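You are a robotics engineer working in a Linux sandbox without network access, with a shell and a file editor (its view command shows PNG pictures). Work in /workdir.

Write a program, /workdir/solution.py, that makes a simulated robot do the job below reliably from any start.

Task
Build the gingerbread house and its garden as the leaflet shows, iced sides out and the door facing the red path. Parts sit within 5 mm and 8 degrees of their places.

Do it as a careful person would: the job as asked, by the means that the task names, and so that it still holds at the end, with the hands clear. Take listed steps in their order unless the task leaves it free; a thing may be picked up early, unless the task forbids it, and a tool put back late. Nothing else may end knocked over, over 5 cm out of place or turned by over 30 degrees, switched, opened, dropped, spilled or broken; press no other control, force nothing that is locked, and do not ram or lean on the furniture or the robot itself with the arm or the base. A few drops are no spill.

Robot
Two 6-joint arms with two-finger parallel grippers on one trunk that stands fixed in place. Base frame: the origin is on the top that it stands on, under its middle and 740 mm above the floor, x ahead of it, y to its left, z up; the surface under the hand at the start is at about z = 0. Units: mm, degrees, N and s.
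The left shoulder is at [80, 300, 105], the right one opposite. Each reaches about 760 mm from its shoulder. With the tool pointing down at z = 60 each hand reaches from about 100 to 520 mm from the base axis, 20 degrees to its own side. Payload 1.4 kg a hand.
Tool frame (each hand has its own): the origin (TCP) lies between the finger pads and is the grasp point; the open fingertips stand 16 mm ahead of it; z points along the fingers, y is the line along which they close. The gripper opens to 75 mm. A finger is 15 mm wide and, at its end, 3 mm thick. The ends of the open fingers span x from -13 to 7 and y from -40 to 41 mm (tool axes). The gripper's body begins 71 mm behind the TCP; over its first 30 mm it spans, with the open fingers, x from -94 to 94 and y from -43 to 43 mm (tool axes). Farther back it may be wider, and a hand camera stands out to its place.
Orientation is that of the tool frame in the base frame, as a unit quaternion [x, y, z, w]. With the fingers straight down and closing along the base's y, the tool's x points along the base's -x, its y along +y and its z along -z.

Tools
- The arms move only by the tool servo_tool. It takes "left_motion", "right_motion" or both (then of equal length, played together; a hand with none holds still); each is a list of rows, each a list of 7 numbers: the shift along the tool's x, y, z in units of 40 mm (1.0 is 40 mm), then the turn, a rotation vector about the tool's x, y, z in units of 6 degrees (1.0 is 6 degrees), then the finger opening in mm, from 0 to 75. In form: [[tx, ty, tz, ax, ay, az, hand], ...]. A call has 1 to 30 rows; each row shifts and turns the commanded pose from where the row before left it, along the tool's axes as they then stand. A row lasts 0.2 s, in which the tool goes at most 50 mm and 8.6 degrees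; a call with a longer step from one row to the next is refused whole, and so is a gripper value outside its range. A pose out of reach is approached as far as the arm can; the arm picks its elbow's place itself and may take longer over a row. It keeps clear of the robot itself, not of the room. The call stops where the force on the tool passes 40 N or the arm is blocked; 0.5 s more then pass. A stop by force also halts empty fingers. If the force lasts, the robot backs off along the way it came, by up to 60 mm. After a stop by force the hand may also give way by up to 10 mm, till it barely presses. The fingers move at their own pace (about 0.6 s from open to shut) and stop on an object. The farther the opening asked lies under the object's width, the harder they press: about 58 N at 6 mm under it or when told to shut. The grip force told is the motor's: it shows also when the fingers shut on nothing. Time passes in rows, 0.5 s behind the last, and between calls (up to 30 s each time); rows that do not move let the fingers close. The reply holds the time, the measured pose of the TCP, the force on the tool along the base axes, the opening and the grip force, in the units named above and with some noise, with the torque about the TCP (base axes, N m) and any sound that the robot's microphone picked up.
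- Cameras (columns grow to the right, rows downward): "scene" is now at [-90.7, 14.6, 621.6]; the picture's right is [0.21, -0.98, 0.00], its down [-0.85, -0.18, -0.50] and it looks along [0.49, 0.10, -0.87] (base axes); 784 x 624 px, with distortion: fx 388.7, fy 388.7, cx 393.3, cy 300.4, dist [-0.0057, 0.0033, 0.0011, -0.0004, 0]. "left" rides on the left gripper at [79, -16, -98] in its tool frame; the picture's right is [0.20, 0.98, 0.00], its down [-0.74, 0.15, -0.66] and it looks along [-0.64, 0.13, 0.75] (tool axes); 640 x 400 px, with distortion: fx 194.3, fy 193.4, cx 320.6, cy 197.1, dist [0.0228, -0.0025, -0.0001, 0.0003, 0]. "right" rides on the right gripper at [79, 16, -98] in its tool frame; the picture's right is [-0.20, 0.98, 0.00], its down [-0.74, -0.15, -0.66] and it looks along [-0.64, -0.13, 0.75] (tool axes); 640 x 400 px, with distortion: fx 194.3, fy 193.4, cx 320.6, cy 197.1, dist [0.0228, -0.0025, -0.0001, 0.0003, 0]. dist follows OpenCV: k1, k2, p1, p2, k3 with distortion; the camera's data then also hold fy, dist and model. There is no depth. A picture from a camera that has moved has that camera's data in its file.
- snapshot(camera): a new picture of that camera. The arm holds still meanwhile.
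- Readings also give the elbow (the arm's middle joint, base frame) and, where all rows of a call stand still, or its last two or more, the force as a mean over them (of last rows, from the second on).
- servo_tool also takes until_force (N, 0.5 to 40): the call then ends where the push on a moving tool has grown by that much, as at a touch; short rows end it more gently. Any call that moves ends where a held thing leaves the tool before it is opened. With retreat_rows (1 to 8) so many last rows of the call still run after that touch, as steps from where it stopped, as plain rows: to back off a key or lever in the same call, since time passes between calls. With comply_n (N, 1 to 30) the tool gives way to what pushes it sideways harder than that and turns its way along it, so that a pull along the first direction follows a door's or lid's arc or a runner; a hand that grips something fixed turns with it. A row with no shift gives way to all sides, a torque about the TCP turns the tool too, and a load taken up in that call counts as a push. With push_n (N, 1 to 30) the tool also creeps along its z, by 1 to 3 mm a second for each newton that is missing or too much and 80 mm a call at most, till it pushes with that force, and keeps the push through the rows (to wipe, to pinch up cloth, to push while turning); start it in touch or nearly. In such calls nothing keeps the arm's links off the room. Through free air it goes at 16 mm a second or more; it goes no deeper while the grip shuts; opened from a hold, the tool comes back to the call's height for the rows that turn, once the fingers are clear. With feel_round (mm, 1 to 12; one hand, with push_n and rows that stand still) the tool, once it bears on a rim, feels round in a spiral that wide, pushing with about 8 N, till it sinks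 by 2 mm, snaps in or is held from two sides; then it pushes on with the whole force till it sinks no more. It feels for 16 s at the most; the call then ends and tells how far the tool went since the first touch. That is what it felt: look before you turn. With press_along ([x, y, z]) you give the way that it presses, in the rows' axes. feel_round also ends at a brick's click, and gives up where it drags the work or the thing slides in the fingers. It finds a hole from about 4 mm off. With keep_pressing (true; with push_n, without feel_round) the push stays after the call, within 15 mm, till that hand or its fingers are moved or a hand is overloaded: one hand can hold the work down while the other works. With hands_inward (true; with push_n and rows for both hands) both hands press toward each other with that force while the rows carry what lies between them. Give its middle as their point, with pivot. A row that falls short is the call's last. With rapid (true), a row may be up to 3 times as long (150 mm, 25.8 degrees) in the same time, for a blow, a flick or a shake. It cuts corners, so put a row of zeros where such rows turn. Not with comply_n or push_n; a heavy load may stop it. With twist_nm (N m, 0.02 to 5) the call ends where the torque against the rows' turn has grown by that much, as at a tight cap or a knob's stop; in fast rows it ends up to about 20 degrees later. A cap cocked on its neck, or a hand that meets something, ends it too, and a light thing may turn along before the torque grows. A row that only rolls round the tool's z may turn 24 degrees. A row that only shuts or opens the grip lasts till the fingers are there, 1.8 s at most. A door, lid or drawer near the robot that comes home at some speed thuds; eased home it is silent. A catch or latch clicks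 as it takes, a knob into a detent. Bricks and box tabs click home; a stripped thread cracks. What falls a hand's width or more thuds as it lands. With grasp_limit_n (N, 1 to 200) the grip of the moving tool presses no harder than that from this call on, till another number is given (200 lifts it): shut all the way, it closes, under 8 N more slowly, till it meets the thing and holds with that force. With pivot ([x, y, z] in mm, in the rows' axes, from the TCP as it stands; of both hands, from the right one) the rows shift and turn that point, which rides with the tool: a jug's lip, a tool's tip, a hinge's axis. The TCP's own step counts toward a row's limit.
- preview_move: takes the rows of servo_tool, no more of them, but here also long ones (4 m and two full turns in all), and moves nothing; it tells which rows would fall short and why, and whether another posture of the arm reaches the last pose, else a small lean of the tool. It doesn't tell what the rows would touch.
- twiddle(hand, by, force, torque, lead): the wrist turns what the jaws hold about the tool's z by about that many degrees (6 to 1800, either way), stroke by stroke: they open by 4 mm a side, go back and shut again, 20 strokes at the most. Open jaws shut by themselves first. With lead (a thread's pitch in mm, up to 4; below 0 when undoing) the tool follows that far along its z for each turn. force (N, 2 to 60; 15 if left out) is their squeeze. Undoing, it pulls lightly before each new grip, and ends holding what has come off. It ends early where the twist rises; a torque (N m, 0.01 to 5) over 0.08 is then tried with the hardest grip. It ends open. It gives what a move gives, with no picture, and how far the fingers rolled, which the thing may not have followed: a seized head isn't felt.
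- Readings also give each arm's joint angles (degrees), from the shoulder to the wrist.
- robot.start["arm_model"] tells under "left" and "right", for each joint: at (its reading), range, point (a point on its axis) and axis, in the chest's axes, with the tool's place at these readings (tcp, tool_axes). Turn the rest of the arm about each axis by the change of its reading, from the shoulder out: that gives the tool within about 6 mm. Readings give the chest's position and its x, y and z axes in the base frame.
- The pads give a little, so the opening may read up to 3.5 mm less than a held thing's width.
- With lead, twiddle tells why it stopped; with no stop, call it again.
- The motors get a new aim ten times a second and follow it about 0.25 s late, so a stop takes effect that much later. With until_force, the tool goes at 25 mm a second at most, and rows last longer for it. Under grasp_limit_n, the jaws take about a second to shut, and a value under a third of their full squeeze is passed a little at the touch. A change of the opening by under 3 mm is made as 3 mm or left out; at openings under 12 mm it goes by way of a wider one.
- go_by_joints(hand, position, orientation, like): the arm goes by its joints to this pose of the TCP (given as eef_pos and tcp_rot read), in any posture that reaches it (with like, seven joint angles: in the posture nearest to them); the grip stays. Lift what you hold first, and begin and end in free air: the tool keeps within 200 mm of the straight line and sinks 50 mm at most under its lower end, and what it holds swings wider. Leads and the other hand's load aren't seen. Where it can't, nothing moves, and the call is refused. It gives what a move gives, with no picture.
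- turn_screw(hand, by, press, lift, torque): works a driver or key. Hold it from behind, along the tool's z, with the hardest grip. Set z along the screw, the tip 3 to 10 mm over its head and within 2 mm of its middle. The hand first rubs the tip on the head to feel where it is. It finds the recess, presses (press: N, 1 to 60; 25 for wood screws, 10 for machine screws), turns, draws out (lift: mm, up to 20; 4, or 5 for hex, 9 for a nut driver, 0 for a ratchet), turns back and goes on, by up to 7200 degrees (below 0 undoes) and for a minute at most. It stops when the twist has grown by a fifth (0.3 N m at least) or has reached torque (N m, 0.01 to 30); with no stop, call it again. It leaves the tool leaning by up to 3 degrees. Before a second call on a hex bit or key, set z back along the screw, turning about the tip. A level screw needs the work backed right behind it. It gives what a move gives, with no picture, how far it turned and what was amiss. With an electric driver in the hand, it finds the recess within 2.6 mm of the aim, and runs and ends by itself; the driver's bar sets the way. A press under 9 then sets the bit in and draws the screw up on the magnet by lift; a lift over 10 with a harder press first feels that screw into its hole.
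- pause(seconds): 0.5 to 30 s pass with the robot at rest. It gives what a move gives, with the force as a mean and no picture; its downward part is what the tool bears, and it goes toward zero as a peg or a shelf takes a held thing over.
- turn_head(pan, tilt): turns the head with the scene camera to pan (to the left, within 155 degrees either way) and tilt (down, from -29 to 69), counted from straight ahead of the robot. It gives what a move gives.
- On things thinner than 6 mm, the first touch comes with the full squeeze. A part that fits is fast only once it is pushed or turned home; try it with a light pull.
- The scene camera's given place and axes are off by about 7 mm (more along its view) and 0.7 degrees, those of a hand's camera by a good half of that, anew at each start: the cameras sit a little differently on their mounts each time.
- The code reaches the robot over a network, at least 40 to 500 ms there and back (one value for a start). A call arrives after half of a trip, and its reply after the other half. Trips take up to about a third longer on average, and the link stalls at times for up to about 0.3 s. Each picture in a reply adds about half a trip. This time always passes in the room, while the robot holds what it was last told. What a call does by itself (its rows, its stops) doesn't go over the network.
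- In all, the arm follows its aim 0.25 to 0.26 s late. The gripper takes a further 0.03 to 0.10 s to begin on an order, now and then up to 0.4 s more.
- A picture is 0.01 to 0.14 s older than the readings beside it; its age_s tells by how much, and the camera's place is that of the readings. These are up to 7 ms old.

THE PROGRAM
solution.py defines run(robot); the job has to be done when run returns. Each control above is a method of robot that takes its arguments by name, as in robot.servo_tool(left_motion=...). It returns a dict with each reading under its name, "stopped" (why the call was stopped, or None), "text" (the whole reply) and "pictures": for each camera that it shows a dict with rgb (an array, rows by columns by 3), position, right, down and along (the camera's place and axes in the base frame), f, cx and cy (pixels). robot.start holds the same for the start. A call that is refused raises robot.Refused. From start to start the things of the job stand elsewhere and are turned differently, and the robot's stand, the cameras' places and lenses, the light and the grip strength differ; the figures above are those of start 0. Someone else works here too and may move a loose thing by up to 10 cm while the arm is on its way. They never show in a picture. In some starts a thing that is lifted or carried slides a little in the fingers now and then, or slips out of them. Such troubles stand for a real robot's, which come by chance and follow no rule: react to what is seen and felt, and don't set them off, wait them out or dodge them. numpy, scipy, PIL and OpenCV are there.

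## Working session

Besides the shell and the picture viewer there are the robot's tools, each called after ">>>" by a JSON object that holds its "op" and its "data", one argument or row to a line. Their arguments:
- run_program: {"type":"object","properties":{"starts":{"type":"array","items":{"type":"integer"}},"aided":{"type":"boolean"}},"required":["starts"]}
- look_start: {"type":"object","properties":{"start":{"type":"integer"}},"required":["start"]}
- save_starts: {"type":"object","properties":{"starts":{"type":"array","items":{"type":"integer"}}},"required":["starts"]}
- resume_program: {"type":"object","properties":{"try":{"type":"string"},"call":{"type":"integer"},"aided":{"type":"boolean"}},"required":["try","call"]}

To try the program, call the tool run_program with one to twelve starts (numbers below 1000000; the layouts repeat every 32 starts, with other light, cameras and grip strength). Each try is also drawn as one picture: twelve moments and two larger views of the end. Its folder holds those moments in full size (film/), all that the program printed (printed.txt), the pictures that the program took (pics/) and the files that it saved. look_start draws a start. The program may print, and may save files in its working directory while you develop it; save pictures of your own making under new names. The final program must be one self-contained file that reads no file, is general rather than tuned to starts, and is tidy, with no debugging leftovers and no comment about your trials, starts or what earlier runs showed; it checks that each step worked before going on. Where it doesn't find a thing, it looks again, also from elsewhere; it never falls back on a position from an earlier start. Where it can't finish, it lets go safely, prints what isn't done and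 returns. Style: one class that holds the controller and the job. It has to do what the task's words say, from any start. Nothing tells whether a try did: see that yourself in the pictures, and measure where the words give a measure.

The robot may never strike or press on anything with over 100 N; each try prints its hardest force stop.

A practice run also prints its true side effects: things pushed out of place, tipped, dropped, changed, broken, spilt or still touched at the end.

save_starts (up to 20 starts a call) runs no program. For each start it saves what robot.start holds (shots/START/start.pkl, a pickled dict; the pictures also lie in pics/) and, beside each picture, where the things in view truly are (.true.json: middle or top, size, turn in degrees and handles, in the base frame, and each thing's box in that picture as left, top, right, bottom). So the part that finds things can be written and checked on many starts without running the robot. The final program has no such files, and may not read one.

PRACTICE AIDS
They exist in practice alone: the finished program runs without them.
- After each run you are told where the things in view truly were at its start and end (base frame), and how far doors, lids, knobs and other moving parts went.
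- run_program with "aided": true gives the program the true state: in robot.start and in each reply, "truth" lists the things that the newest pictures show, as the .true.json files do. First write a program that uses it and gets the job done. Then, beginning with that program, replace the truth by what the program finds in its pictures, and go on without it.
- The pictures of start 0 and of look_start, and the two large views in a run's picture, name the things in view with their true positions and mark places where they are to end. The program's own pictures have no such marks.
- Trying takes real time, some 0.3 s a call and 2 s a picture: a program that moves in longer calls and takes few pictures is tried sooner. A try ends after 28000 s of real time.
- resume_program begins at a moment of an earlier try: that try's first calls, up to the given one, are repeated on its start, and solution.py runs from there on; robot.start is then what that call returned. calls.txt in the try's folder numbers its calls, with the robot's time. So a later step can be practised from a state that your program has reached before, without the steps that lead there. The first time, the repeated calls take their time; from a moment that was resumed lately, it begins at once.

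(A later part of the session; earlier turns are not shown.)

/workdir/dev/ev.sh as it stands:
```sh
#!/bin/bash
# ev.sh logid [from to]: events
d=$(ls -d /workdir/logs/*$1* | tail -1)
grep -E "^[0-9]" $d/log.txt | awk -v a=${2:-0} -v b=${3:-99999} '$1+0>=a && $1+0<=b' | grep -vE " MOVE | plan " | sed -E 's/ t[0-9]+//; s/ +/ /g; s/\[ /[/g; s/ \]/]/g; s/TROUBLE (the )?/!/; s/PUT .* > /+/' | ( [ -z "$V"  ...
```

>>> {"op": "run_program", "data": {
  "starts": [64,65,67,68,69,71,72,74,75,79],
  "aided": true
}}

```text
start 64: the program ran to its end; ended at 1947 s after 1038 calls; force stops 0; side effects: none; picture: runs/025_start64/film.png
truly, at the start (base frame, mm): snow board middle [360.0, 160.0, 9.0], turned -88.0 degrees; front gable middle [387.0, 574.0, 68.0], turned 3.0 degrees; side wall middle [394.0, 448.0, 40.0], turned 3.0 degrees; roof panel middle [220.0, 268.0, 26.0], turned -75.0 degrees; lower tree half middle [457.0, -39.0, 39.0], turned 0.0 degrees; upper tree half middle [457.0, -167.0, 45.0], turned 0.0 degrees; garden fence middle [381.0, -39.0, 27.0], turned 0.0 degrees; back gable middle [391.0, 512.0, 68.0], turned 3.0 degrees; side wall middle [398.0, 384.0, 40.0], turned 3.0 degrees; roof panel middle [261.0, 616.0, 26.0], turned -175.0 degrees; lower tree half middle [457.0, -103.0, 39.0], turned 0.0 degrees; upper tree half middle [457.0, -231.0, 45.0], turned 0.0 degrees; garden fence middle [381.0, -103.0, 27.0], turned 0.0 degrees; gingerbread man middle [381.0, -167.0, 37.0], turned 0.0 degrees; candy stick middle [235.0, -135.0, 26.0], turned -90.0 degrees; red lollipop middle [171.0, -137.0, 8.0], turned 142.0 degrees
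truly, at the end (base frame, mm): snow board middle [360.0, 160.0, 9.0], turned -88.0 degrees; front gable middle [328.0, 159.0, 70.0], turned -88.0 degrees; side wall middle [386.0, 212.0, 42.0], turned -178.0 degrees; roof panel middle [389.0, 204.0, 108.0], turned 92.0 degrees; lower tree half middle [305.0, 264.0, 41.0], turned -88.0 degrees; upper tree half middle [306.0, 265.0, 59.0], turned 2.0 degrees; garden fence middle [268.0, 209.0, 29.0], turned -88.0 degrees; back gable middle [450.0, 164.0, 70.0], turned 92.0 degrees; roof panel middle [392.0, 118.0, 108.0], turned 92.0 degrees; lower tree half middle [311.0, 52.0, 41.0], turned 92.0 degrees; upper tree half middle [311.0, 53.0, 59.0], turned 1.0 degrees; garden fence middle [272.0, 104.0, 29.0], turned 92.0 degrees; gingerbread man middle [270.0, 157.0, 39.0], turned 92.0 degrees; candy stick middle [373.0, 190.0, 122.0], turned 7.0 degrees; red lollipop middle [376.0, 269.0, 40.0], turned 124.0 degrees; orange lollipop middle [431.0, 271.0, 40.0], turned 82.0 degrees
LOG /workdir/logs/31040515_12627
The house and its garden are built.
EMPTY [] real 2356

start 65: the program ran to its end; ended at 2216 s after 1002 calls; force stops 0; side effects: none; picture: runs/025_start65/film.png
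truly, at the start (base frame, mm): snow board middle [308.0, 167.0, 9.0], turned -93.0 degrees; front gable middle [416.0, 550.0, 68.0], turned -3.0 degrees; side wall middle [409.0, 424.0, 40.0], turned -3.0 degrees; roof panel middle [236.0, 312.0, 30.0], turned -133.0 degrees; lower tree half middle [457.0, -39.0, 39.0], turned 0.0 degrees; upper tree half middle [457.0, -167.0, 45.0], turned 0.0 degrees; garden fence middle [381.0, -39.0, 27.0], turned 0.0 degrees; back gable middle [412.0, 488.0, 68.0], turned -3.0 degrees; side wall middle [405.0, 360.0, 40.0], turned -3.0 degrees; roof panel middle [216.0, 613.0, 26.0], turned -135.0 degrees; lower tree half middle [457.0, -103.0, 39.0], turned 0.0 degrees; upper tree half middle [457.0, -231.0, 45.0], turned 0.0 degrees; garden fence middle [381.0, -103.0, 27.0], turned 0.0 degrees; gingerbread man middle [381.0, -167.0, 37.0], turned 0.0 degrees; candy stick middle [235.0, -135.0, 26.0], turned -90.0 degrees; red lollipop middle [427.0, -279.0, 16.0], turned -35.0 degrees
truly, at the end (base frame, mm): snow board middle [308.0, 167.0, 9.0], turned -93.0 degrees; front gable middle [274.0, 169.0, 70.0], turned -94.0 degrees; roof panel middle [339.0, 208.0, 108.0], turned -94.0 degrees; lower tree half middle [263.0, 275.0, 41.0], turned -93.0 degrees; upper tree half middle [264.0, 276.0, 59.0], turned -3.0 degrees; garden fence middle [221.0, 225.0, 29.0], turned -93.0 degrees; back gable middle [395.0, 162.0, 70.0], turned 87.0 degrees; roof panel middle [334.0, 122.0, 108.0], turned -94.0 degrees; lower tree half middle [249.0, 65.0, 41.0], turned 87.0 degrees; upper tree half middle [248.0, 65.0, 59.0], turned -3.0 degrees; garden fence middle [215.0, 119.0, 29.0], turned 86.0 degrees; gingerbread man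 middle [218.0, 172.0, 39.0], turned 87.0 degrees; candy stick middle [336.0, 165.0, 140.0], turned -4.0 degrees; red lollipop middle [335.0, 273.0, 40.0], turned -6.0 degrees; orange lollipop middle [390.0, 271.0, 40.0], turned 10.0 degrees; yellow gumdrop middle [305.0, 57.0, 21.0], turned -72.0 degrees
LOG /workdir/logs/31040514_12610
The house and its garden are built.
EMPTY [] real 2498

start 67: the program ran to its end; ended at 1832 s after 969 calls; force stops 0; side effects: none; picture: runs/025_start67/film.png
truly, at the start (base frame, mm): snow board middle [345.0, 160.0, 9.0], turned -90.0 degrees; front gable middle [408.0, 548.0, 68.0], turned 3.0 degrees; side wall middle [414.0, 421.0, 40.0], turned 3.0 degrees; roof panel middle [391.0, 87.0, 31.0], turned 176.0 degrees; lower tree half middle [457.0, -39.0, 39.0], turned 0.0 degrees; upper tree half middle [457.0, -167.0, 45.0], turned 0.0 degrees; garden fence middle [381.0, -39.0, 27.0], turned 0.0 degrees; back gable middle [411.0, 485.0, 68.0], turned 3.0 degrees; side wall middle [417.0, 357.0, 40.0], turned 3.0 degrees; roof panel middle [224.0, 536.0, 29.0], turned -100.0 degrees; lower tree half middle [457.0, -103.0, 39.0], turned 0.0 degrees; upper tree half middle [457.0, -231.0, 45.0], turned 0.0 degrees; garden fence middle [381.0, -103.0, 27.0], turned 0.0 degrees; gingerbread man middle [381.0, -167.0, 37.0], turned 0.0 degrees; candy stick middle [235.0, -135.0, 26.0], turned -90.0 degrees; red lollipop middle [553.0, -143.0, 8.0], turned 130.0 degrees
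truly, at the end (base frame, mm): snow board middle [345.0, 160.0, 9.0], turned -90.0 degrees; front gable middle [312.0, 161.0, 70.0], turned -90.0 degrees; roof panel middle [373.0, 118.0, 108.0], turned -90.0 degrees; lower tree half middle [292.0, 265.0, 41.0], turned -90.0 degrees; upper tree half middle [291.0, 264.0, 59.0], turned 0.0 degrees; garden fence middle [255.0, 212.0, 29.0], turned -90.0 degrees; back gable middle [433.0, 161.0, 70.0], turned 90.0 degrees; roof panel middle [374.0, 204.0, 108.0], turned -90.0 degrees; lower tree half middle [293.0, 55.0, 41.0], turned 90.0 degrees; upper tree half middle [292.0, 54.0, 59.0], turned 0.0 degrees; garden fence middle [255.0, 108.0, 29.0], turned 91.0 degrees; gingerbread man middle [255.0, 159.0, 39.0], turned 90.0 degrees; candy stick middle [375.0, 161.0, 140.0], turned 0.0 degrees; red lollipop middle [365.0, 268.0, 40.0], turned 46.0 degrees; orange lollipop middle [420.0, 268.0, 40.0], turned 48.0 degrees; yellow gumdrop middle [347.0, 50.0, 21.0], turned 41.0 degrees
LOG /workdir/logs/31040456_12589
The house and its garden are built.
EMPTY [] real 2238

start 68: the program ran to its end; ended at 2219 s after 1118 calls; force stops 0; side effects: none; picture: runs/025_start68/film.png
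truly, at the start (base frame, mm): snow board middle [353.0, -136.0, 9.0], turned -90.0 degrees; front gable middle [402.0, 274.0, 68.0], turned -4.0 degrees; side wall middle [392.0, 147.0, 40.0], turned -4.0 degrees; roof panel middle [243.0, -95.0, 30.0], turned 76.0 degrees; lower tree half middle [457.0, -339.0, 39.0], turned 0.0 degrees; upper tree half middle [457.0, -467.0, 45.0], turned 0.0 degrees; garden fence middle [381.0, -339.0, 27.0], turned 0.0 degrees; back gable middle [397.0, 211.0, 68.0], turned -4.0 degrees; side wall middle [387.0, 84.0, 40.0], turned -4.0 degrees; roof panel middle [249.0, 255.0, 29.0], turned -94.0 degrees; lower tree half middle [457.0, -403.0, 39.0], turned 0.0 degrees; upper tree half middle [457.0, -531.0, 45.0], turned 0.0 degrees; garden fence middle [381.0, -403.0, 27.0], turned 0.0 degrees; gingerbread man middle [381.0, -467.0, 37.0], turned 0.0 degrees; candy stick middle [235.0, -435.0, 26.0], turned -90.0 degrees; red lollipop middle [343.0, -648.0, 8.0], turned 87.0 degrees
truly, at the end (base frame, mm): snow board middle [353.0, -136.0, 9.0], turned -90.0 degrees; front gable middle [319.0, -136.0, 70.0], turned -90.0 degrees; roof panel middle [381.0, -179.0, 108.0], turned -90.0 degrees; lower tree half middle [302.0, -31.0, 41.0], turned 90.0 degrees; upper tree half middle [303.0, -30.0, 59.0], turned 0.0 degrees; garden fence middle [263.0, -84.0, 29.0], turned 90.0 degrees; back gable middle [440.0, -137.0, 70.0], turned 90.0 degrees; roof panel middle [379.0, -93.0, 108.0], turned -90.0 degrees; lower tree half middle [300.0, -243.0, 41.0], turned 90.0 degrees; upper tree half middle [300.0, -244.0, 59.0], turned 0.0 degrees; garden fence middle [263.0, -188.0, 29.0], turned 90.0 degrees; gingerbread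 man middle [264.0, -136.0, 39.0], turned 90.0 degrees; candy stick middle [380.0, -136.0, 140.0], turned 0.0 degrees; red lollipop middle [374.0, -28.0, 40.0], turned 141.0 degrees; orange lollipop middle [431.0, -31.0, 40.0], turned 45.0 degrees; yellow gumdrop middle [356.0, -246.0, 21.0], turned 91.0 degrees
LOG /workdir/logs/31040515_12619
The house and its garden are built.
EMPTY [] real 2705

start 69: the program ran to its end; ended at 1764 s after 878 calls; force stops 0; side effects: none; picture: runs/025_start69/film.png
truly, at the start (base frame, mm): snow board middle [356.0, -233.0, 9.0], turned -97.0 degrees; front gable middle [422.0, 179.0, 68.0], turned 1.0 degrees; side wall middle [424.0, 53.0, 40.0], turned 1.0 degrees; roof panel middle [395.0, -191.0, 31.0], turned -60.0 degrees; lower tree half middle [457.0, -439.0, 39.0], turned 0.0 degrees; upper tree half middle [457.0, -567.0, 45.0], turned 0.0 degrees; garden fence middle [381.0, -439.0, 27.0], turned 0.0 degrees; back gable middle [423.0, 117.0, 68.0], turned 1.0 degrees; side wall middle [426.0, -11.0, 40.0], turned 1.0 degrees; roof panel middle [206.0, 96.0, 29.0], turned -126.0 degrees; lower tree half middle [457.0, -503.0, 39.0], turned 0.0 degrees; upper tree half middle [457.0, -631.0, 45.0], turned 0.0 degrees; garden fence middle [381.0, -503.0, 27.0], turned 0.0 degrees; gingerbread man middle [381.0, -567.0, 37.0], turned 0.0 degrees; candy stick middle [235.0, -535.0, 26.0], turned -90.0 degrees; red lollipop middle [291.0, -731.0, 8.0], turned 36.0 degrees
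truly, at the end (base frame, mm): snow board middle [356.0, -233.0, 9.0], turned -97.0 degrees; front gable middle [323.0, -229.0, 70.0], turned -97.0 degrees; roof panel middle [377.0, -279.0, 108.0], turned 83.0 degrees; lower tree half middle [316.0, -121.0, 41.0], turned 83.0 degrees; upper tree half middle [316.0, -120.0, 59.0], turned -7.0 degrees; garden fence middle [272.0, -171.0, 29.0], turned 83.0 degrees; back gable middle [442.0, -243.0, 70.0], turned 83.0 degrees; side wall middle [378.0, -288.0, 42.0], turned -7.0 degrees; roof panel middle [387.0, -193.0, 108.0], turned -97.0 degrees; lower tree half middle [290.0, -333.0, 41.0], turned 84.0 degrees; upper tree half middle [290.0, -333.0, 59.0], turned -6.0 degrees; garden fence middle [259.0, -275.0, 29.0], turned 83.0 degrees; gingerbread man middle [267.0, -223.0, 39.0], turned 83.0 degrees; candy stick middle [382.0, -236.0, 140.0], turned -7.0 degrees; red lollipop middle [388.0, -129.0, 40.0], turned 65.0 degrees; orange lollipop middle [443.0, -135.0, 40.0], turned 73.0 degrees
LOG /workdir/logs/31040456_12595
The house and its garden are built.
EMPTY [] real 2031

start 71: the program ran to its end; ended at 2620 s after 1116 calls; force stops 0; side effects: none; picture: runs/025_start71/film.png
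truly, at the start (base frame, mm): snow board middle [341.0, 159.0, 9.0], turned -85.0 degrees; front gable middle [406.0, 562.0, 68.0], turned -7.0 degrees; side wall middle [391.0, 436.0, 40.0], turned -7.0 degrees; roof panel middle [293.0, 148.0, 31.0], turned 127.0 degrees; lower tree half middle [457.0, -39.0, 39.0], turned 0.0 degrees; upper tree half middle [457.0, -167.0, 45.0], turned 0.0 degrees; garden fence middle [381.0, -39.0, 27.0], turned 0.0 degrees; back gable middle [398.0, 500.0, 68.0], turned -7.0 degrees; side wall middle [383.0, 373.0, 40.0], turned -7.0 degrees; roof panel middle [229.0, 643.0, 25.0], turned -3.0 degrees; lower tree half middle [457.0, -103.0, 39.0], turned 0.0 degrees; upper tree half middle [457.0, -231.0, 45.0], turned 0.0 degrees; garden fence middle [381.0, -103.0, 27.0], turned 0.0 degrees; gingerbread man middle [381.0, -167.0, 37.0], turned 0.0 degrees; candy stick middle [235.0, -135.0, 26.0], turned -90.0 degrees; red lollipop middle [113.0, 7.0, 8.0], turned -85.0 degrees
truly, at the end (base frame, mm): snow board middle [341.0, 159.0, 9.0], turned -85.0 degrees; front gable middle [307.0, 157.0, 70.0], turned -86.0 degrees; roof panel middle [364.0, 204.0, 108.0], turned 94.0 degrees; lower tree half middle [281.0, 259.0, 41.0], turned -85.0 degrees; upper tree half middle [282.0, 259.0, 59.0], turned 5.0 degrees; garden fence middle [247.0, 203.0, 29.0], turned -85.0 degrees; back gable middle [428.0, 165.0, 70.0], turned 94.0 degrees; roof panel middle [372.0, 118.0, 108.0], turned 94.0 degrees; lower tree half middle [298.0, 48.0, 41.0], turned 95.0 degrees; upper tree half middle [299.0, 47.0, 59.0], turned 4.0 degrees; garden fence middle [255.0, 100.0, 29.0], turned 94.0 degrees; gingerbread man middle [252.0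, 152.0, 39.0], turned 95.0 degrees; candy stick middle [366.0, 161.0, 140.0], turned 4.0 degrees; red lollipop middle [352.0, 268.0, 40.0], turned -23.0 degrees; orange lollipop middle [407.0, 272.0, 40.0], turned 48.0 degrees; yellow gumdrop middle [352.0, 50.0, 21.0], turned 51.0 degrees
LOG /workdir/logs/31040455_12575
The house and its garden are built.
EMPTY [] real 2884

start 72: the program ran to its end; ended at 2439 s after 1451 calls; force stops 0; side effects: ginger crown1 is still touched; picture: runs/025_start72/film.png
truly, at the start (base frame, mm): snow board middle [337.0, 169.0, 9.0], turned -90.0 degrees; front gable middle [425.0, 561.0, 68.0], turned -5.0 degrees; side wall middle [414.0, 434.0, 40.0], turned -5.0 degrees; roof panel middle [330.0, 227.0, 31.0], turned -163.0 degrees; lower tree half middle [457.0, -39.0, 39.0], turned 0.0 degrees; upper tree half middle [457.0, -167.0, 45.0], turned 0.0 degrees; garden fence middle [381.0, -39.0, 27.0], turned 0.0 degrees; back gable middle [419.0, 498.0, 68.0], turned -5.0 degrees; side wall middle [408.0, 371.0, 40.0], turned -5.0 degrees; roof panel middle [167.0, 522.0, 25.0], turned -163.0 degrees; lower tree half middle [457.0, -103.0, 39.0], turned 0.0 degrees; upper tree half middle [457.0, -231.0, 45.0], turned 0.0 degrees; garden fence middle [381.0, -103.0, 27.0], turned 0.0 degrees; gingerbread man middle [381.0, -167.0, 37.0], turned 0.0 degrees; candy stick middle [235.0, -135.0, 26.0], turned -90.0 degrees; red lollipop middle [327.0, -276.0, 16.0], turned 37.0 degrees
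truly, at the end (base frame, mm): snow board middle [337.0, 169.0, 9.0], turned -90.0 degrees; front gable middle [304.0, 170.0, 70.0], turned -91.0 degrees; side wall middle [365.0, 220.0, 42.0], turned 179.0 degrees; roof panel middle [363.0, 127.0, 108.0], turned -90.0 degrees; lower tree half middle [285.0, 275.0, 41.0], turned -91.0 degrees; upper tree half middle [286.0, 275.0, 59.0], turned 0.0 degrees; garden fence middle [381.0, -39.0, 27.0], turned 0.0 degrees; back gable middle [424.0, 169.0, 70.0], turned 89.0 degrees; side wall middle [364.0, 117.0, 42.0], turned -1.0 degrees; roof panel middle [367.0, 213.0, 108.0], turned 90.0 degrees; lower tree half middle [284.0, 63.0, 41.0], turned 89.0 degrees; upper tree half middle [280.0, 63.0, 123.0], turned 0.0 degrees; garden fence middle [381.0, -103.0, 27.0], turned 0.0 degrees; gingerbread man middle [381.0, -167.0, 37.0], turned 0.0 degrees; candy stick middle [366.0, 170.0, 140.0], turned 0.0 degrees; red lollipop middle [298.0, -60.0, 24.0], turned 85.0 degrees
LOG /workdir/logs/31040457_12599
ir/dev/house.py", line 1109, in take_view
    picture = self.robot.snapshot(camera=camera.name)["pictures"][camera.name]
              ~~~~~~~~~~~~~~~~~~~^^^^^^^^^^^^^^^^^^^^
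  File "/workdir/dev/spy.py", line 40, in call
    if s.n>s.limit: raise Abort()
                    ^^^^^^^^^^^^^
spy.Abort

EMPTY ['orange lollipop', 'red lollipop', 'right upper tree half', 'left fence', 'right fence', 'gingerbread man'] real 2632

start 74: the program ran to its end; ended at 2725 s after 1451 calls; force stops 0; side effects: ginger front is still touched; picture: runs/025_start74/film.png
truly, at the start (base frame, mm): snow board middle [339.0, 171.0, 9.0], turned -103.0 degrees; front gable middle [401.0, 570.0, 68.0], turned -2.0 degrees; side wall middle [397.0, 443.0, 40.0], turned -2.0 degrees; roof panel middle [231.0, 152.0, 31.0], turned -153.0 degrees; lower tree half middle [457.0, -39.0, 39.0], turned 0.0 degrees; upper tree half middle [457.0, -167.0, 45.0], turned 0.0 degrees; garden fence middle [381.0, -39.0, 27.0], turned 0.0 degrees; back gable middle [399.0, 507.0, 68.0], turned -2.0 degrees; side wall middle [394.0, 379.0, 40.0], turned -2.0 degrees; roof panel middle [206.0, 601.0, 29.0], turned -154.0 degrees; lower tree half middle [457.0, -103.0, 39.0], turned 0.0 degrees; upper tree half middle [457.0, -231.0, 45.0], turned 0.0 degrees; garden fence middle [381.0, -103.0, 27.0], turned 0.0 degrees; gingerbread man middle [381.0, -167.0, 37.0], turned 0.0 degrees; candy stick middle [235.0, -135.0, 26.0], turned -90.0 degrees; red lollipop middle [577.0, -153.0, 8.0], turned 81.0 degrees
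truly, at the end (base frame, mm): snow board middle [339.0, 171.0, 9.0], turned -103.0 degrees; front gable middle [307.0, 177.0, 76.0], turned -103.0 degrees; side wall middle [320.0, 259.0, 21.0], turned 167.0 degrees; roof panel middle [124.0, -78.0, 13.0], turned -15.0 degrees; lower tree half middle [457.0, -39.0, 39.0], turned 0.0 degrees; upper tree half middle [457.0, -167.0, 45.0], turned 0.0 degrees; garden fence middle [381.0, -39.0, 27.0], turned 0.0 degrees; back gable middle [424.0, 150.0, 70.0], turned 77.0 degrees; side wall middle [356.0, 115.0, 42.0], turned -13.0 degrees; roof panel middle [206.0, 601.0, 29.0], turned -154.0 degrees; lower tree half middle [457.0, -103.0, 39.0], turned 0.0 degrees; upper tree half middle [457.0, -231.0, 45.0], turned 0.0 degrees; garden fence middle [381.0, -103.0, 27.0], turned 0.0 degrees; gingerbread man middle [381.0, -167.0, 37.0], turned 0.0 degrees; candy stick middle [235.0, -135.0, 26.0], turned -90.0 degrees; red lollipop middle [577.0, -153.0, 8.0], turned 81.0 degrees
LOG /workdir/logs/31040516_12635
,path,**k)
                ~~~~~~~~~~~~^^^^^^^^^^^^^^
  File "/workdir/dev/house.py", line 1461, in play
    reply = self.robot.servo_tool(**self.rows(arm, piece), **options)
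  File "/workdir/dev/spy.py", line 40, in call
    if s.n>s.limit: raise Abort()
                    ^^^^^^^^^^^^^
spy.Abort

EMPTY ['left wall', 'front gable', 'orange lollipop', 'red lollipop', 'green gumdrop', 'purple gumdrop', 'yellow gumdrop', 'left roof panel', 'right roof panel', 'candy stick', 'left lower tree half', 'right lower tree half', 'left upper tree half', 'right upper tree half', 'left fence', 'right fence', 'gingerbread man'] real 3807

start 75: the program ran to its end; ended at 2178 s after 1087 calls; force stops 0; side effects: none; picture: runs/025_start75/film.png
truly, at the start (base frame, mm): snow board middle [332.0, 150.0, 9.0], turned -90.0 degrees; front gable middle [420.0, 539.0, 68.0], turned 0.0 degrees; side wall middle [419.0, 413.0, 40.0], turned 0.0 degrees; roof panel middle [243.0, 275.0, 31.0], turned 120.0 degrees; lower tree half middle [457.0, -39.0, 39.0], turned 0.0 degrees; upper tree half middle [457.0, -167.0, 45.0], turned 0.0 degrees; garden fence middle [381.0, -39.0, 27.0], turned 0.0 degrees; back gable middle [419.0, 477.0, 68.0], turned 0.0 degrees; side wall middle [419.0, 349.0, 40.0], turned 0.0 degrees; roof panel middle [206.0, 559.0, 29.0], turned 2.0 degrees; lower tree half middle [457.0, -103.0, 39.0], turned 0.0 degrees; upper tree half middle [457.0, -231.0, 45.0], turned 0.0 degrees; garden fence middle [381.0, -103.0, 27.0], turned 0.0 degrees; gingerbread man middle [381.0, -167.0, 37.0], turned 0.0 degrees; candy stick middle [235.0, -135.0, 26.0], turned -90.0 degrees; red lollipop middle [424.0, -266.0, 18.0], turned 29.0 degrees
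truly, at the end (base frame, mm): snow board middle [332.0, 150.0, 9.0], turned -90.0 degrees; front gable middle [300.0, 152.0, 70.0], turned -91.0 degrees; roof panel middle [362.0, 194.0, 108.0], turned 90.0 degrees; lower tree half middle [282.0, 257.0, 41.0], turned -90.0 degrees; upper tree half middle [283.0, 257.0, 59.0], turned 0.0 degrees; garden fence middle [243.0, 204.0, 29.0], turned -90.0 degrees; back gable middle [420.0, 151.0, 70.0], turned 90.0 degrees; roof panel middle [359.0, 108.0, 108.0], turned 90.0 degrees; lower tree half middle [280.0, 46.0, 41.0], turned 90.0 degrees; upper tree half middle [279.0, 47.0, 59.0], turned 0.0 degrees; garden fence middle [242.0, 98.0, 29.0], turned 90.0 degrees; gingerbread man middle [243.0, 151.0, 39.0], turned 89.0 degrees; candy stick middle [363.0, 151.0, 140.0], turned 0.0 degrees; red lollipop middle [353.0, 259.0, 40.0], turned 41.0 degrees; orange lollipop middle [408.0, 258.0, 40.0], turned 11.0 degrees; yellow gumdrop middle [335.0, 40.0, 21.0], turned 110.0 degrees
LOG /workdir/logs/31040531_12651
The house and its garden are built.
EMPTY [] real 2590

start 79: the program ran to its end; ended at 2581 s after 1308 calls; force stops 0; side effects: none; picture: runs/025_start79/film.png
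truly, at the start (base frame, mm): snow board middle [309.0, -149.0, 9.0], turned -92.0 degrees; front gable middle [409.0, 278.0, 68.0], turned 5.0 degrees; side wall middle [419.0, 152.0, 40.0], turned 5.0 degrees; roof panel middle [147.0, 92.0, 24.0], turned -63.0 degrees; lower tree half middle [457.0, -339.0, 39.0], turned 0.0 degrees; upper tree half middle [457.0, -467.0, 45.0], turned 0.0 degrees; garden fence middle [381.0, -339.0, 27.0], turned 0.0 degrees; back gable middle [414.0, 216.0, 68.0], turned 5.0 degrees; side wall middle [424.0, 88.0, 40.0], turned 5.0 degrees; roof panel middle [252.0, 310.0, 26.0], turned -74.0 degrees; lower tree half middle [457.0, -403.0, 39.0], turned 0.0 degrees; upper tree half middle [457.0, -531.0, 45.0], turned 0.0 degrees; garden fence middle [381.0, -403.0, 27.0], turned 0.0 degrees; gingerbread man middle [381.0, -467.0, 37.0], turned 0.0 degrees; candy stick middle [235.0, -435.0, 26.0], turned -90.0 degrees; red lollipop middle [186.0, -520.0, 15.0], turned -22.0 degrees
truly, at the end (base frame, mm): snow board middle [309.0, -148.0, 9.0], turned -92.0 degrees; front gable middle [275.0, -147.0, 70.0], turned -92.0 degrees; roof panel middle [334.0, -191.0, 108.0], turned -92.0 degrees; lower tree half middle [259.0, -40.0, 41.0], turned 88.0 degrees; upper tree half middle [259.0, -40.0, 59.0], turned -1.0 degrees; garden fence middle [220.0, -94.0, 29.0], turned 88.0 degrees; back gable middle [395.0, -150.0, 70.0], turned 88.0 degrees; roof panel middle [338.0, -106.0, 108.0], turned -92.0 degrees; lower tree half middle [254.0, -252.0, 41.0], turned 89.0 degrees; upper tree half middle [254.0, -251.0, 59.0], turned -1.0 degrees; garden fence middle [218.0, -199.0, 29.0], turned 88.0 degrees; gingerbread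 man middle [219.0, -145.0, 39.0], turned 88.0 degrees; candy stick middle [336.0, -148.0, 140.0], turned -2.0 degrees; red lollipop middle [331.0, -40.0, 40.0], turned -67.0 degrees; orange lollipop middle [389.0, -45.0, 40.0], turned 30.0 degrees; yellow gumdrop middle [309.0, -258.0, 21.0], turned -142.0 degrees
LOG /workdir/logs/31040527_12643
The house and its garden are built.
EMPTY [] real 3438
```

```bash
cd /workdir/dev
for k in 12627 12610 12589 12619 12595 12575 12599 12635 12651 12643; do echo "== $k"; ./ev.sh $k | sed -E 's/; [0-9]+ \+(left|right|back|front|green|purple|yellow|ginger)[a-z ]*//g' | cut -c1-1700; done
```

```text
== 12627
; 112 +table; 113 gone green gumdrop [316.9 -168.3 30.9]; 341 +table; 391 +orange lollipop; 430 +tablex2; 513 +red lollipop; 622 !roof is not where it was seen; 726 +table; 805 +candy stick; 1025 CHECK; 1038 END real 2356 cpu 231
== 12610
; 95 +table; 102 !roof is not where it was seen; 291 +tablex2; 378 +orange lollipop; 415 +table; 450 TURNED; 479 +red lollipop; 666 !left arm fell short; 682 +table; 761 +candy stick; 988 CHECK; 1002 END real 2498 cpu 213
== 12589
; 133 +table; 134 gone purple gumdrop [297.5 -104.6 30.5]; 174 +table; 354 +table; 408 +orange lollipop; 445 +table; 495 +red lollipop; 710 +candy stick; 952 CHECK; 969 END real 2238 cpu 215
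== 12619
; 125 +table; 420 !orange lollipop does not go in; 421 gone red lollipop [391.2 283.9 30.5]; 437 +table; 454 !red lollipop is not where it was seen; 521 +orange lollipop; 541 HEMMED right 4x2; 548 !right arm fell shortx2; 574 +table; 626 +red lollipopx2; 754 +table; 913 +candy stick; 1108 CHECK; 1118 END real 2705 cpu 216
== 12595
; 147 +table; 338 +orange lollipopx2; 410 +table; 460 +red lollipop; 675 +candy stick; 864 CHECK; 878 END real 2031 cpu 176
== 12575
; 103 gone roof [224.6 695.8 12.9]; 145 +table; 343 +table; 375 TURNED; 393 +table; 448 +orange lollipop; 483 +table; 533 +red lollipopx2; 583 !green gumdrop does not sit in its place; 697 !roof slipped out of the left hand; 797 +table; 874 +candy stick; 1103 CHECK; 1116 END real 2884 cpu 226
== 12599
; 90 gone roof [148.5 613.9 12.2]; 90 gone orange lollipop [93.6 -106.2 7.7]; 150 +table; 177 gone orange lollipop [92.6 -104.1 7.3]; 195 gone orange lollipop [93.6 -105.6 6.5]; 208 gone orange lollipop [90.4 -98.2 5.7]; 221 gone roof [144.9 97.1 16.1]; 250 gone orange lollipop [94.2 -98.2 7.1]; 290 gone orange lollipop [68. -107.6 10.1]; 334 gone orange lollipop [87.1 -96.9 9.9]; 347 gone yellow gumdrop [232.7 -4.3 32.4]; 353 gone orange lollipop [96.9 -101.7 7.1]; 364 gone orange lollipop [94.2 -97.9 6.5]; 446 +table; 463 !left arm fell short; 473 HEMMED left 21x3; 475 !left arm would meet the robot; 476 gone orange lollipop [120.8 -78.9 9.1]; 487 gone orange lollipop [119.7 -77.1 6.6]; 500 gone orange lollipop [118.8 -77.9 6.6]; 513 gone orange lollipop [119.3 -77.8 6.4]; 561 gone orange lollipop [122.1 -82.2 6.7]; 574 gone orange lollipop [120. -78.5 8.9]; 590 !orange lollipop is not where it was seen; 613 gone orange lollipop [117.1 -84.8 5.]; 631 gone orange lollipop [121.1 -82.9 5.2]; 649 gone orange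 lollipop [120.4 -82.2 8.]; 662 gone orange lollipop [121.4 -77. 7.4]; 680 gone orange lollipop [120.5 -79.5 11.1]; 693 gone orange lollipop [121.5 -77.7 8.1]; 706 gone orange lollipop [118. -76.7 5.3]; 729 gone orange lollipop [121.8 -81.3 8.5]; 742 gone orange lollipop [119.6 -78.1 7.7]; 755 gone orange lollipop [119.8 -76.9 5.5]; 783 gone orange lollipop [118.4 -83.6 4.6]; 801 gone orange lollipop [119.8 -81.6 8.]; 814 gone orange lollipop [119.6 -77.5 6.5]; 827 gone orange lollipop [119.9 -78. 8.]; 840 gone orange lollipop [121.1 -77.5 6.9]; 886 +table; 887 gone orange lollipop [118.9 -78.8 8.6]; 900 gone orange lollipop [120.4 -78.7 9.]; 918 gone orange lollipop [1
== 12635
; 92 +table; 99 !roof is not where it was seen; 161 !wall slipped out of the left hand; 187 !no way to take the wall to its placex3; 365 !wall does not go in; 460 TURNEDx4; 530 +table; 609 TURNEDx2; 659 +table; 746 TURNEDx2; 785 +table; 867 TURNEDx2; 933 +table; 1093 !wall does not go in; 1322 TURNEDx2; 1451 END real 3807 cpu 252
== 12651
; 113 +tablex2; 298 !no way to take the orange lollipop to its placex2; 330 +tablex2; 409 +orange lollipop; 447 +table; 492 TURNED; 510 +table; 563 +red lollipop; 678 !roof slipped out of the left hand; 775 +table; 845 +candy stick; 1070 CHECK; 1087 END real 2590 cpu 303
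== 12643
; 316 !no way to take the orange lollipop to its place; 343 +table; 392 +orange lollipop; 451 !red lollipop does not sit in its place; 518 TURNED; 536 +table; 568 TURNED; 606 !red lollipop does not sit in its place; 659 +red lollipop; 1014 TURNED; 1029 +table; 1107 +candy stick; 1298 CHECK; 1308 END real 3438 cpu 252
```

```bash
cd /workdir/dev; cat fin.py; python fin.py 12627 12610 12589 12619 12595 12575 12651 12643 2>&1 | cut -c1-600
```

```text
# fin.py logs: last true pose of every part against its seat (board frame)
from sh import *
NAMES={'wall':'side wall','roof':'roof panel','lower tree':'lower tree half','upper tree':'upper tree half','fence':'garden fence','man':'gingerbread man'}
def final(k,verbose=True):
    d=logdir(k); C=calls(d); b=restore(d+'/end.gz'); out=[]; yaw=to_twist(b.where(b.board))[5]/DEGREE
    for seat in b.seats:
        nm=NAMES.get(seat.form,seat.form); f=SHAPES[seat.form]; mid=apply(seat.pose,(f.low+f.high)/2)[0]; got=None
        for n in sorted(C,reverse=True):
            T=C[n][3].get('truth') or []; B=[t for t in T if t['name']=='snow board']
            if not B: continue
            Bp=shift(*B[0]['centre'])@shift(0,0,9)@spin('z',B[0]['yaw']+90)
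            c=[(apply(inverse(Bp),np.array(t['centre'],float))[0]+[.9,0,0]-mid,t) for t in T if t['name']==nm]
            c=[x for x in c if length(x[0])<30]
            if c: got=min(c,key=lambda x:length(x[0])); break
        out.append('%s%s %s t%d y%d'%(''.join(w[0] for w in seat.name.split()),'' if seat.part else '?',re.sub(r'\[ ','[',re.sub(' +',' ',str(got[0].round(0)).replace('.',''))),got[1].get('tilt',-1),(got[1]['yaw']-B[0]['yaw']+45)%90-45) if got else seat.name+' NONE')
    print(k,'; '.join(out))
import re
if __name__=='__main__':
    for k in sys.argv[1:]: final(k)
12627 lw [-1 -1 0] t0 y0; rw [-0 1 0] t0 y0; bg [2 1 0] t3 y0; fg [-1 0 0] t1 y0; ol [-1 0 -1] t0 y-10; rl [-1 0 -1] t0 y32; green gumdrop NONE; pg [-1 -0 -0] t0 y-26; yg [-1 -0 -0] t0 y26; lrp [2 1 -0] t45 y0; rrp [2 -1 -0] t45 y0; cs [-29 5 2] t4 y6; llth [0 -1 -1] t0 y0; rlth [-1 0 -1] t0 y0; luth [1 0 0] t0 y0; ruth [-1 1 0] t0 y-1; lf [1 -0 -1] t0 y0; rf [1 -0 -1] t0 y0; gm [-0 0 -0] t0 y0
12610 lw [-0 -0 0] t0 y0; rw [0 0 0] t0 y0; bg [-1 -0 0] t0 y0; fg [-3 0 0] t0 y-1; ol [1 0 -1] t0 y13; rl [1 -1 -1] t0 y-3; green gumdrop NONE; pg [-1 0 -0] t0 y-12; yg [-1 0 -0] t0 y21; lrp [0 1 -0] t45 y-1; rrp [-0 -2 -0] t45 y-1; cs [-0 -1 -2] t0 y-1; llth [1 -1 -1] t0 y0; rlth [-2 2 -1] t0 y0; luth [2 0 0] t0 y0; ruth [-3 1 0] t0 y0; lf [1 1 -1] t0 y0; rf [1 -0 -1] t0 y-1; gm [-0 0 -0] t0 y0
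12589 lw [-1 0 0] t0 y0; rw [0 1 0] t0 y0; bg [0 1 0] t0 y0; fg [-2 1 0] t0 y0; ol [-1 0 -1] t0 y-42; rl [-1 -0 -1] t0 y-44; green gumdrop NONE; purple gumdrop NONE; yg [-1 0 -0] t0 y41; lrp [0 2 -0] t45 y0; rrp [-1 -0 -0] t45 y0; cs [1 1 -2] t0 y0; llth [-1 -2 -1] t0 y0; rlth [-0 2 -1] t0 y0; luth [-2 -2 0] t0 y0; ruth [-1 0 0] t0 y0; lf [1 -0 -1] t0 y0; rf [1 0 -1] t0 y1; gm [-0 -1 -0] t0 y0
12619 lw [-1 -1 0] t0 y0; rw [0 1 0] t0 y0; bg [-1 -1 0] t0 y0; fg [-3 -0 0] t0 y0; ol [2 -3 -1] t7 y-45; rl [0 -0 -1] t0 y-39; gg [-1 -1 -0] t0 y-13; pg [-1 0 -0] t0 y16; yg [-0 0 -0] t0 y1; lrp [-3 1 -0] t45 y0; rrp [-1 -1 -0] t45 y0; cs [-2 0 -2] t0 y0; llth [1 -2 -1] t0 y0; rlth [-1 -0 -1] t0 y0; luth [2 -0 0] t0 y0; ruth [-1 -2 0] t0 y0; lf [1 -0 -1] t0 y0; rf [1 0 -1] t0 y0; gm [1 -0 -0] t0 y0
12595 lw [-1 -1 0] t0 y1; rw [-0 -0 0] t0 y0; bg [-1 1 0] t0 y0; fg [-2 -0 0] t0 y0; ol [-1 -0 -1] t0 y-10; rl [-2 -1 -1] t0 y-18; gg [-1 0 -0] t0 y-2; pg [-1 0 -0] t0 y34; yg [-1 -0 -0] t0 y23; lrp [-3 2 -0] t45 y0; rrp [-2 -1 -0] t45 y0; cs [-2 0 -2] t0 y0; llth [-2 -0 -1] t0 y0; rlth [-2 -1 -1] t0 y1; luth [-2 1 0] t0 y0; ruth [-2 -1 0] t0 y1; lf [-0 -1 -1] t0 y0; rf [-0 -1 -1] t0 y0; gm [0 -1 -0] t0 y0
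12575 lw [-2 0 0] t0 y-1; rw [-2 -1 0] t0 y-1; bg [-1 -2 0] t0 y-1; fg [-3 1 0] t0 y-1; ol [-0 -1 -1] t0 y43; rl [-0 -0 -1] t0 y-28; green gumdrop NONE; purple gumdrop NONE; yg [-2 1 -0] t0 y-44; lrp [-2 1 -0] t45 y-1; rrp [-1 -2 -0] t45 y-1; cs [-3 -0 -2] t0 y-1; llth [1 -2 -1] t0 y0; rlth [-1 -0 -1] t0 y0; luth [2 -2 0] t0 y0; ruth [-0 -1 0] t0 y-1; lf [1 -0 -1] t0 y0; rf [0 1 -1] t0 y-1; gm [1 1 -0] t0 y0
12651 lw [0 0 0] t0 y0; rw [0 -0 0] t0 y-1; bg [0 1 0] t0 y0; fg [-1 2 0] t0 y-1; ol [0 0 -1] t0 y11; rl [0 1 -1] t0 y41; green gumdrop NONE; pg [-0 1 -0] t0 y-19; yg [-0 0 -0] t0 y20; lrp [1 2 -0] t45 y0; rrp [-2 -0 -0] t45 y0; cs [2 1 -2] t0 y0; llth [2 0 -1] t0 y0; rlth [-0 2 -1] t0 y0; luth [3 0 0] t0 y0; ruth [-1 4 0] t0 y0; lf [2 2 -1] t0 y0; rf [1 0 -1] t0 y0; gm [1 1 -0] t0 y-1
12643 lw [-1 0 0] t0 y1; rw [-1 -0 0] t0 y0; bg [-2 1 0] t0 y0; fg [-3 -0 0] t0 y0; ol [1 -2 -1] t8 y32; rl [-3 1 -1] t0 y25; gg [1 1 -0] t0 y-15; pg [1 1 -0] t0 y28; yg [1 0 -0] t0 y40; lrp [-1 1 -0] t45 y0; rrp [-2 -0 -0] t45 y0; cs [-2 1 -2] t0 y0; llth [-2 -0 -1] t0 y0; rlth [0 1 -1] t0 y1; luth [-2 -0 0] t0 y1; ruth [0 2 0] t0 y1; lf [0 -2 -1] t0 y0; rf [2 -2 -1] t0 y0; gm [-0 -0 -0] t0 y0
```

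```bash
cd /workdir; ls; wc src/*.py; ls dev
```

```text
dev
logs
pics
runs
shots
solution.py
src
src_019
src_ctx9_backup
start0
   242   1438  10167 src/1_geometry.py
   292   2129  15775 src/2_shapes.py
   230   1605  12472 src/3_vision.py
   145   1267   8604 src/4_parts.py
   287   1543  14521 src/5_filter.py
   239   1587  13500 src/6_find.py
   209   1410  12522 src/7_motion.py
   130    967   8269 src/8_plan.py
   421   2180  20976 src/9_job.py
  2195  14126 116806 total
__pycache__
a.txt
a_.py
armba.py
armfit.py
b.txt
ba_board.py
board_views.pkl
bv_4872.pkl
bv_4886.pkl
bv_4892.pkl
bv_4896.pkl
cal2.py
cal_lolly.py
coll.py
e1.py
ed.py
ev.sh
ext.py
fin.py
fitjaw.py
flat.pkl
flat2.pkl
house.py
layouts.pkl
lg.sh
lib.py
lolchk.py
lolchk2.py
lolfit.py
mk.py
mos.py
o2.py
ortho.py
par.sh
probe_d.py
probe_sc.py
pv_4872.pkl
pv_4886.pkl
pv_4892.pkl
pv_4896.pkl
rd.py
resid.pkl
resid.py
roofchk.py
roofpress.py
sc.pkl
sc.py
scale.py
scfit.py
seatstat.py
selfcol.pkl
selfcol.py
selfcol2.py
sh.py
shp.py
spy.py
starts.pkl
t1.py
t2.py
t3.py
t4.py
t5.py
t6.py
t7.py
t8.py
t_rw.py
t_sc.py
t_sc2.py
t_sc3.py
t_sc4.py
tri.py
viz.py
why.py
```

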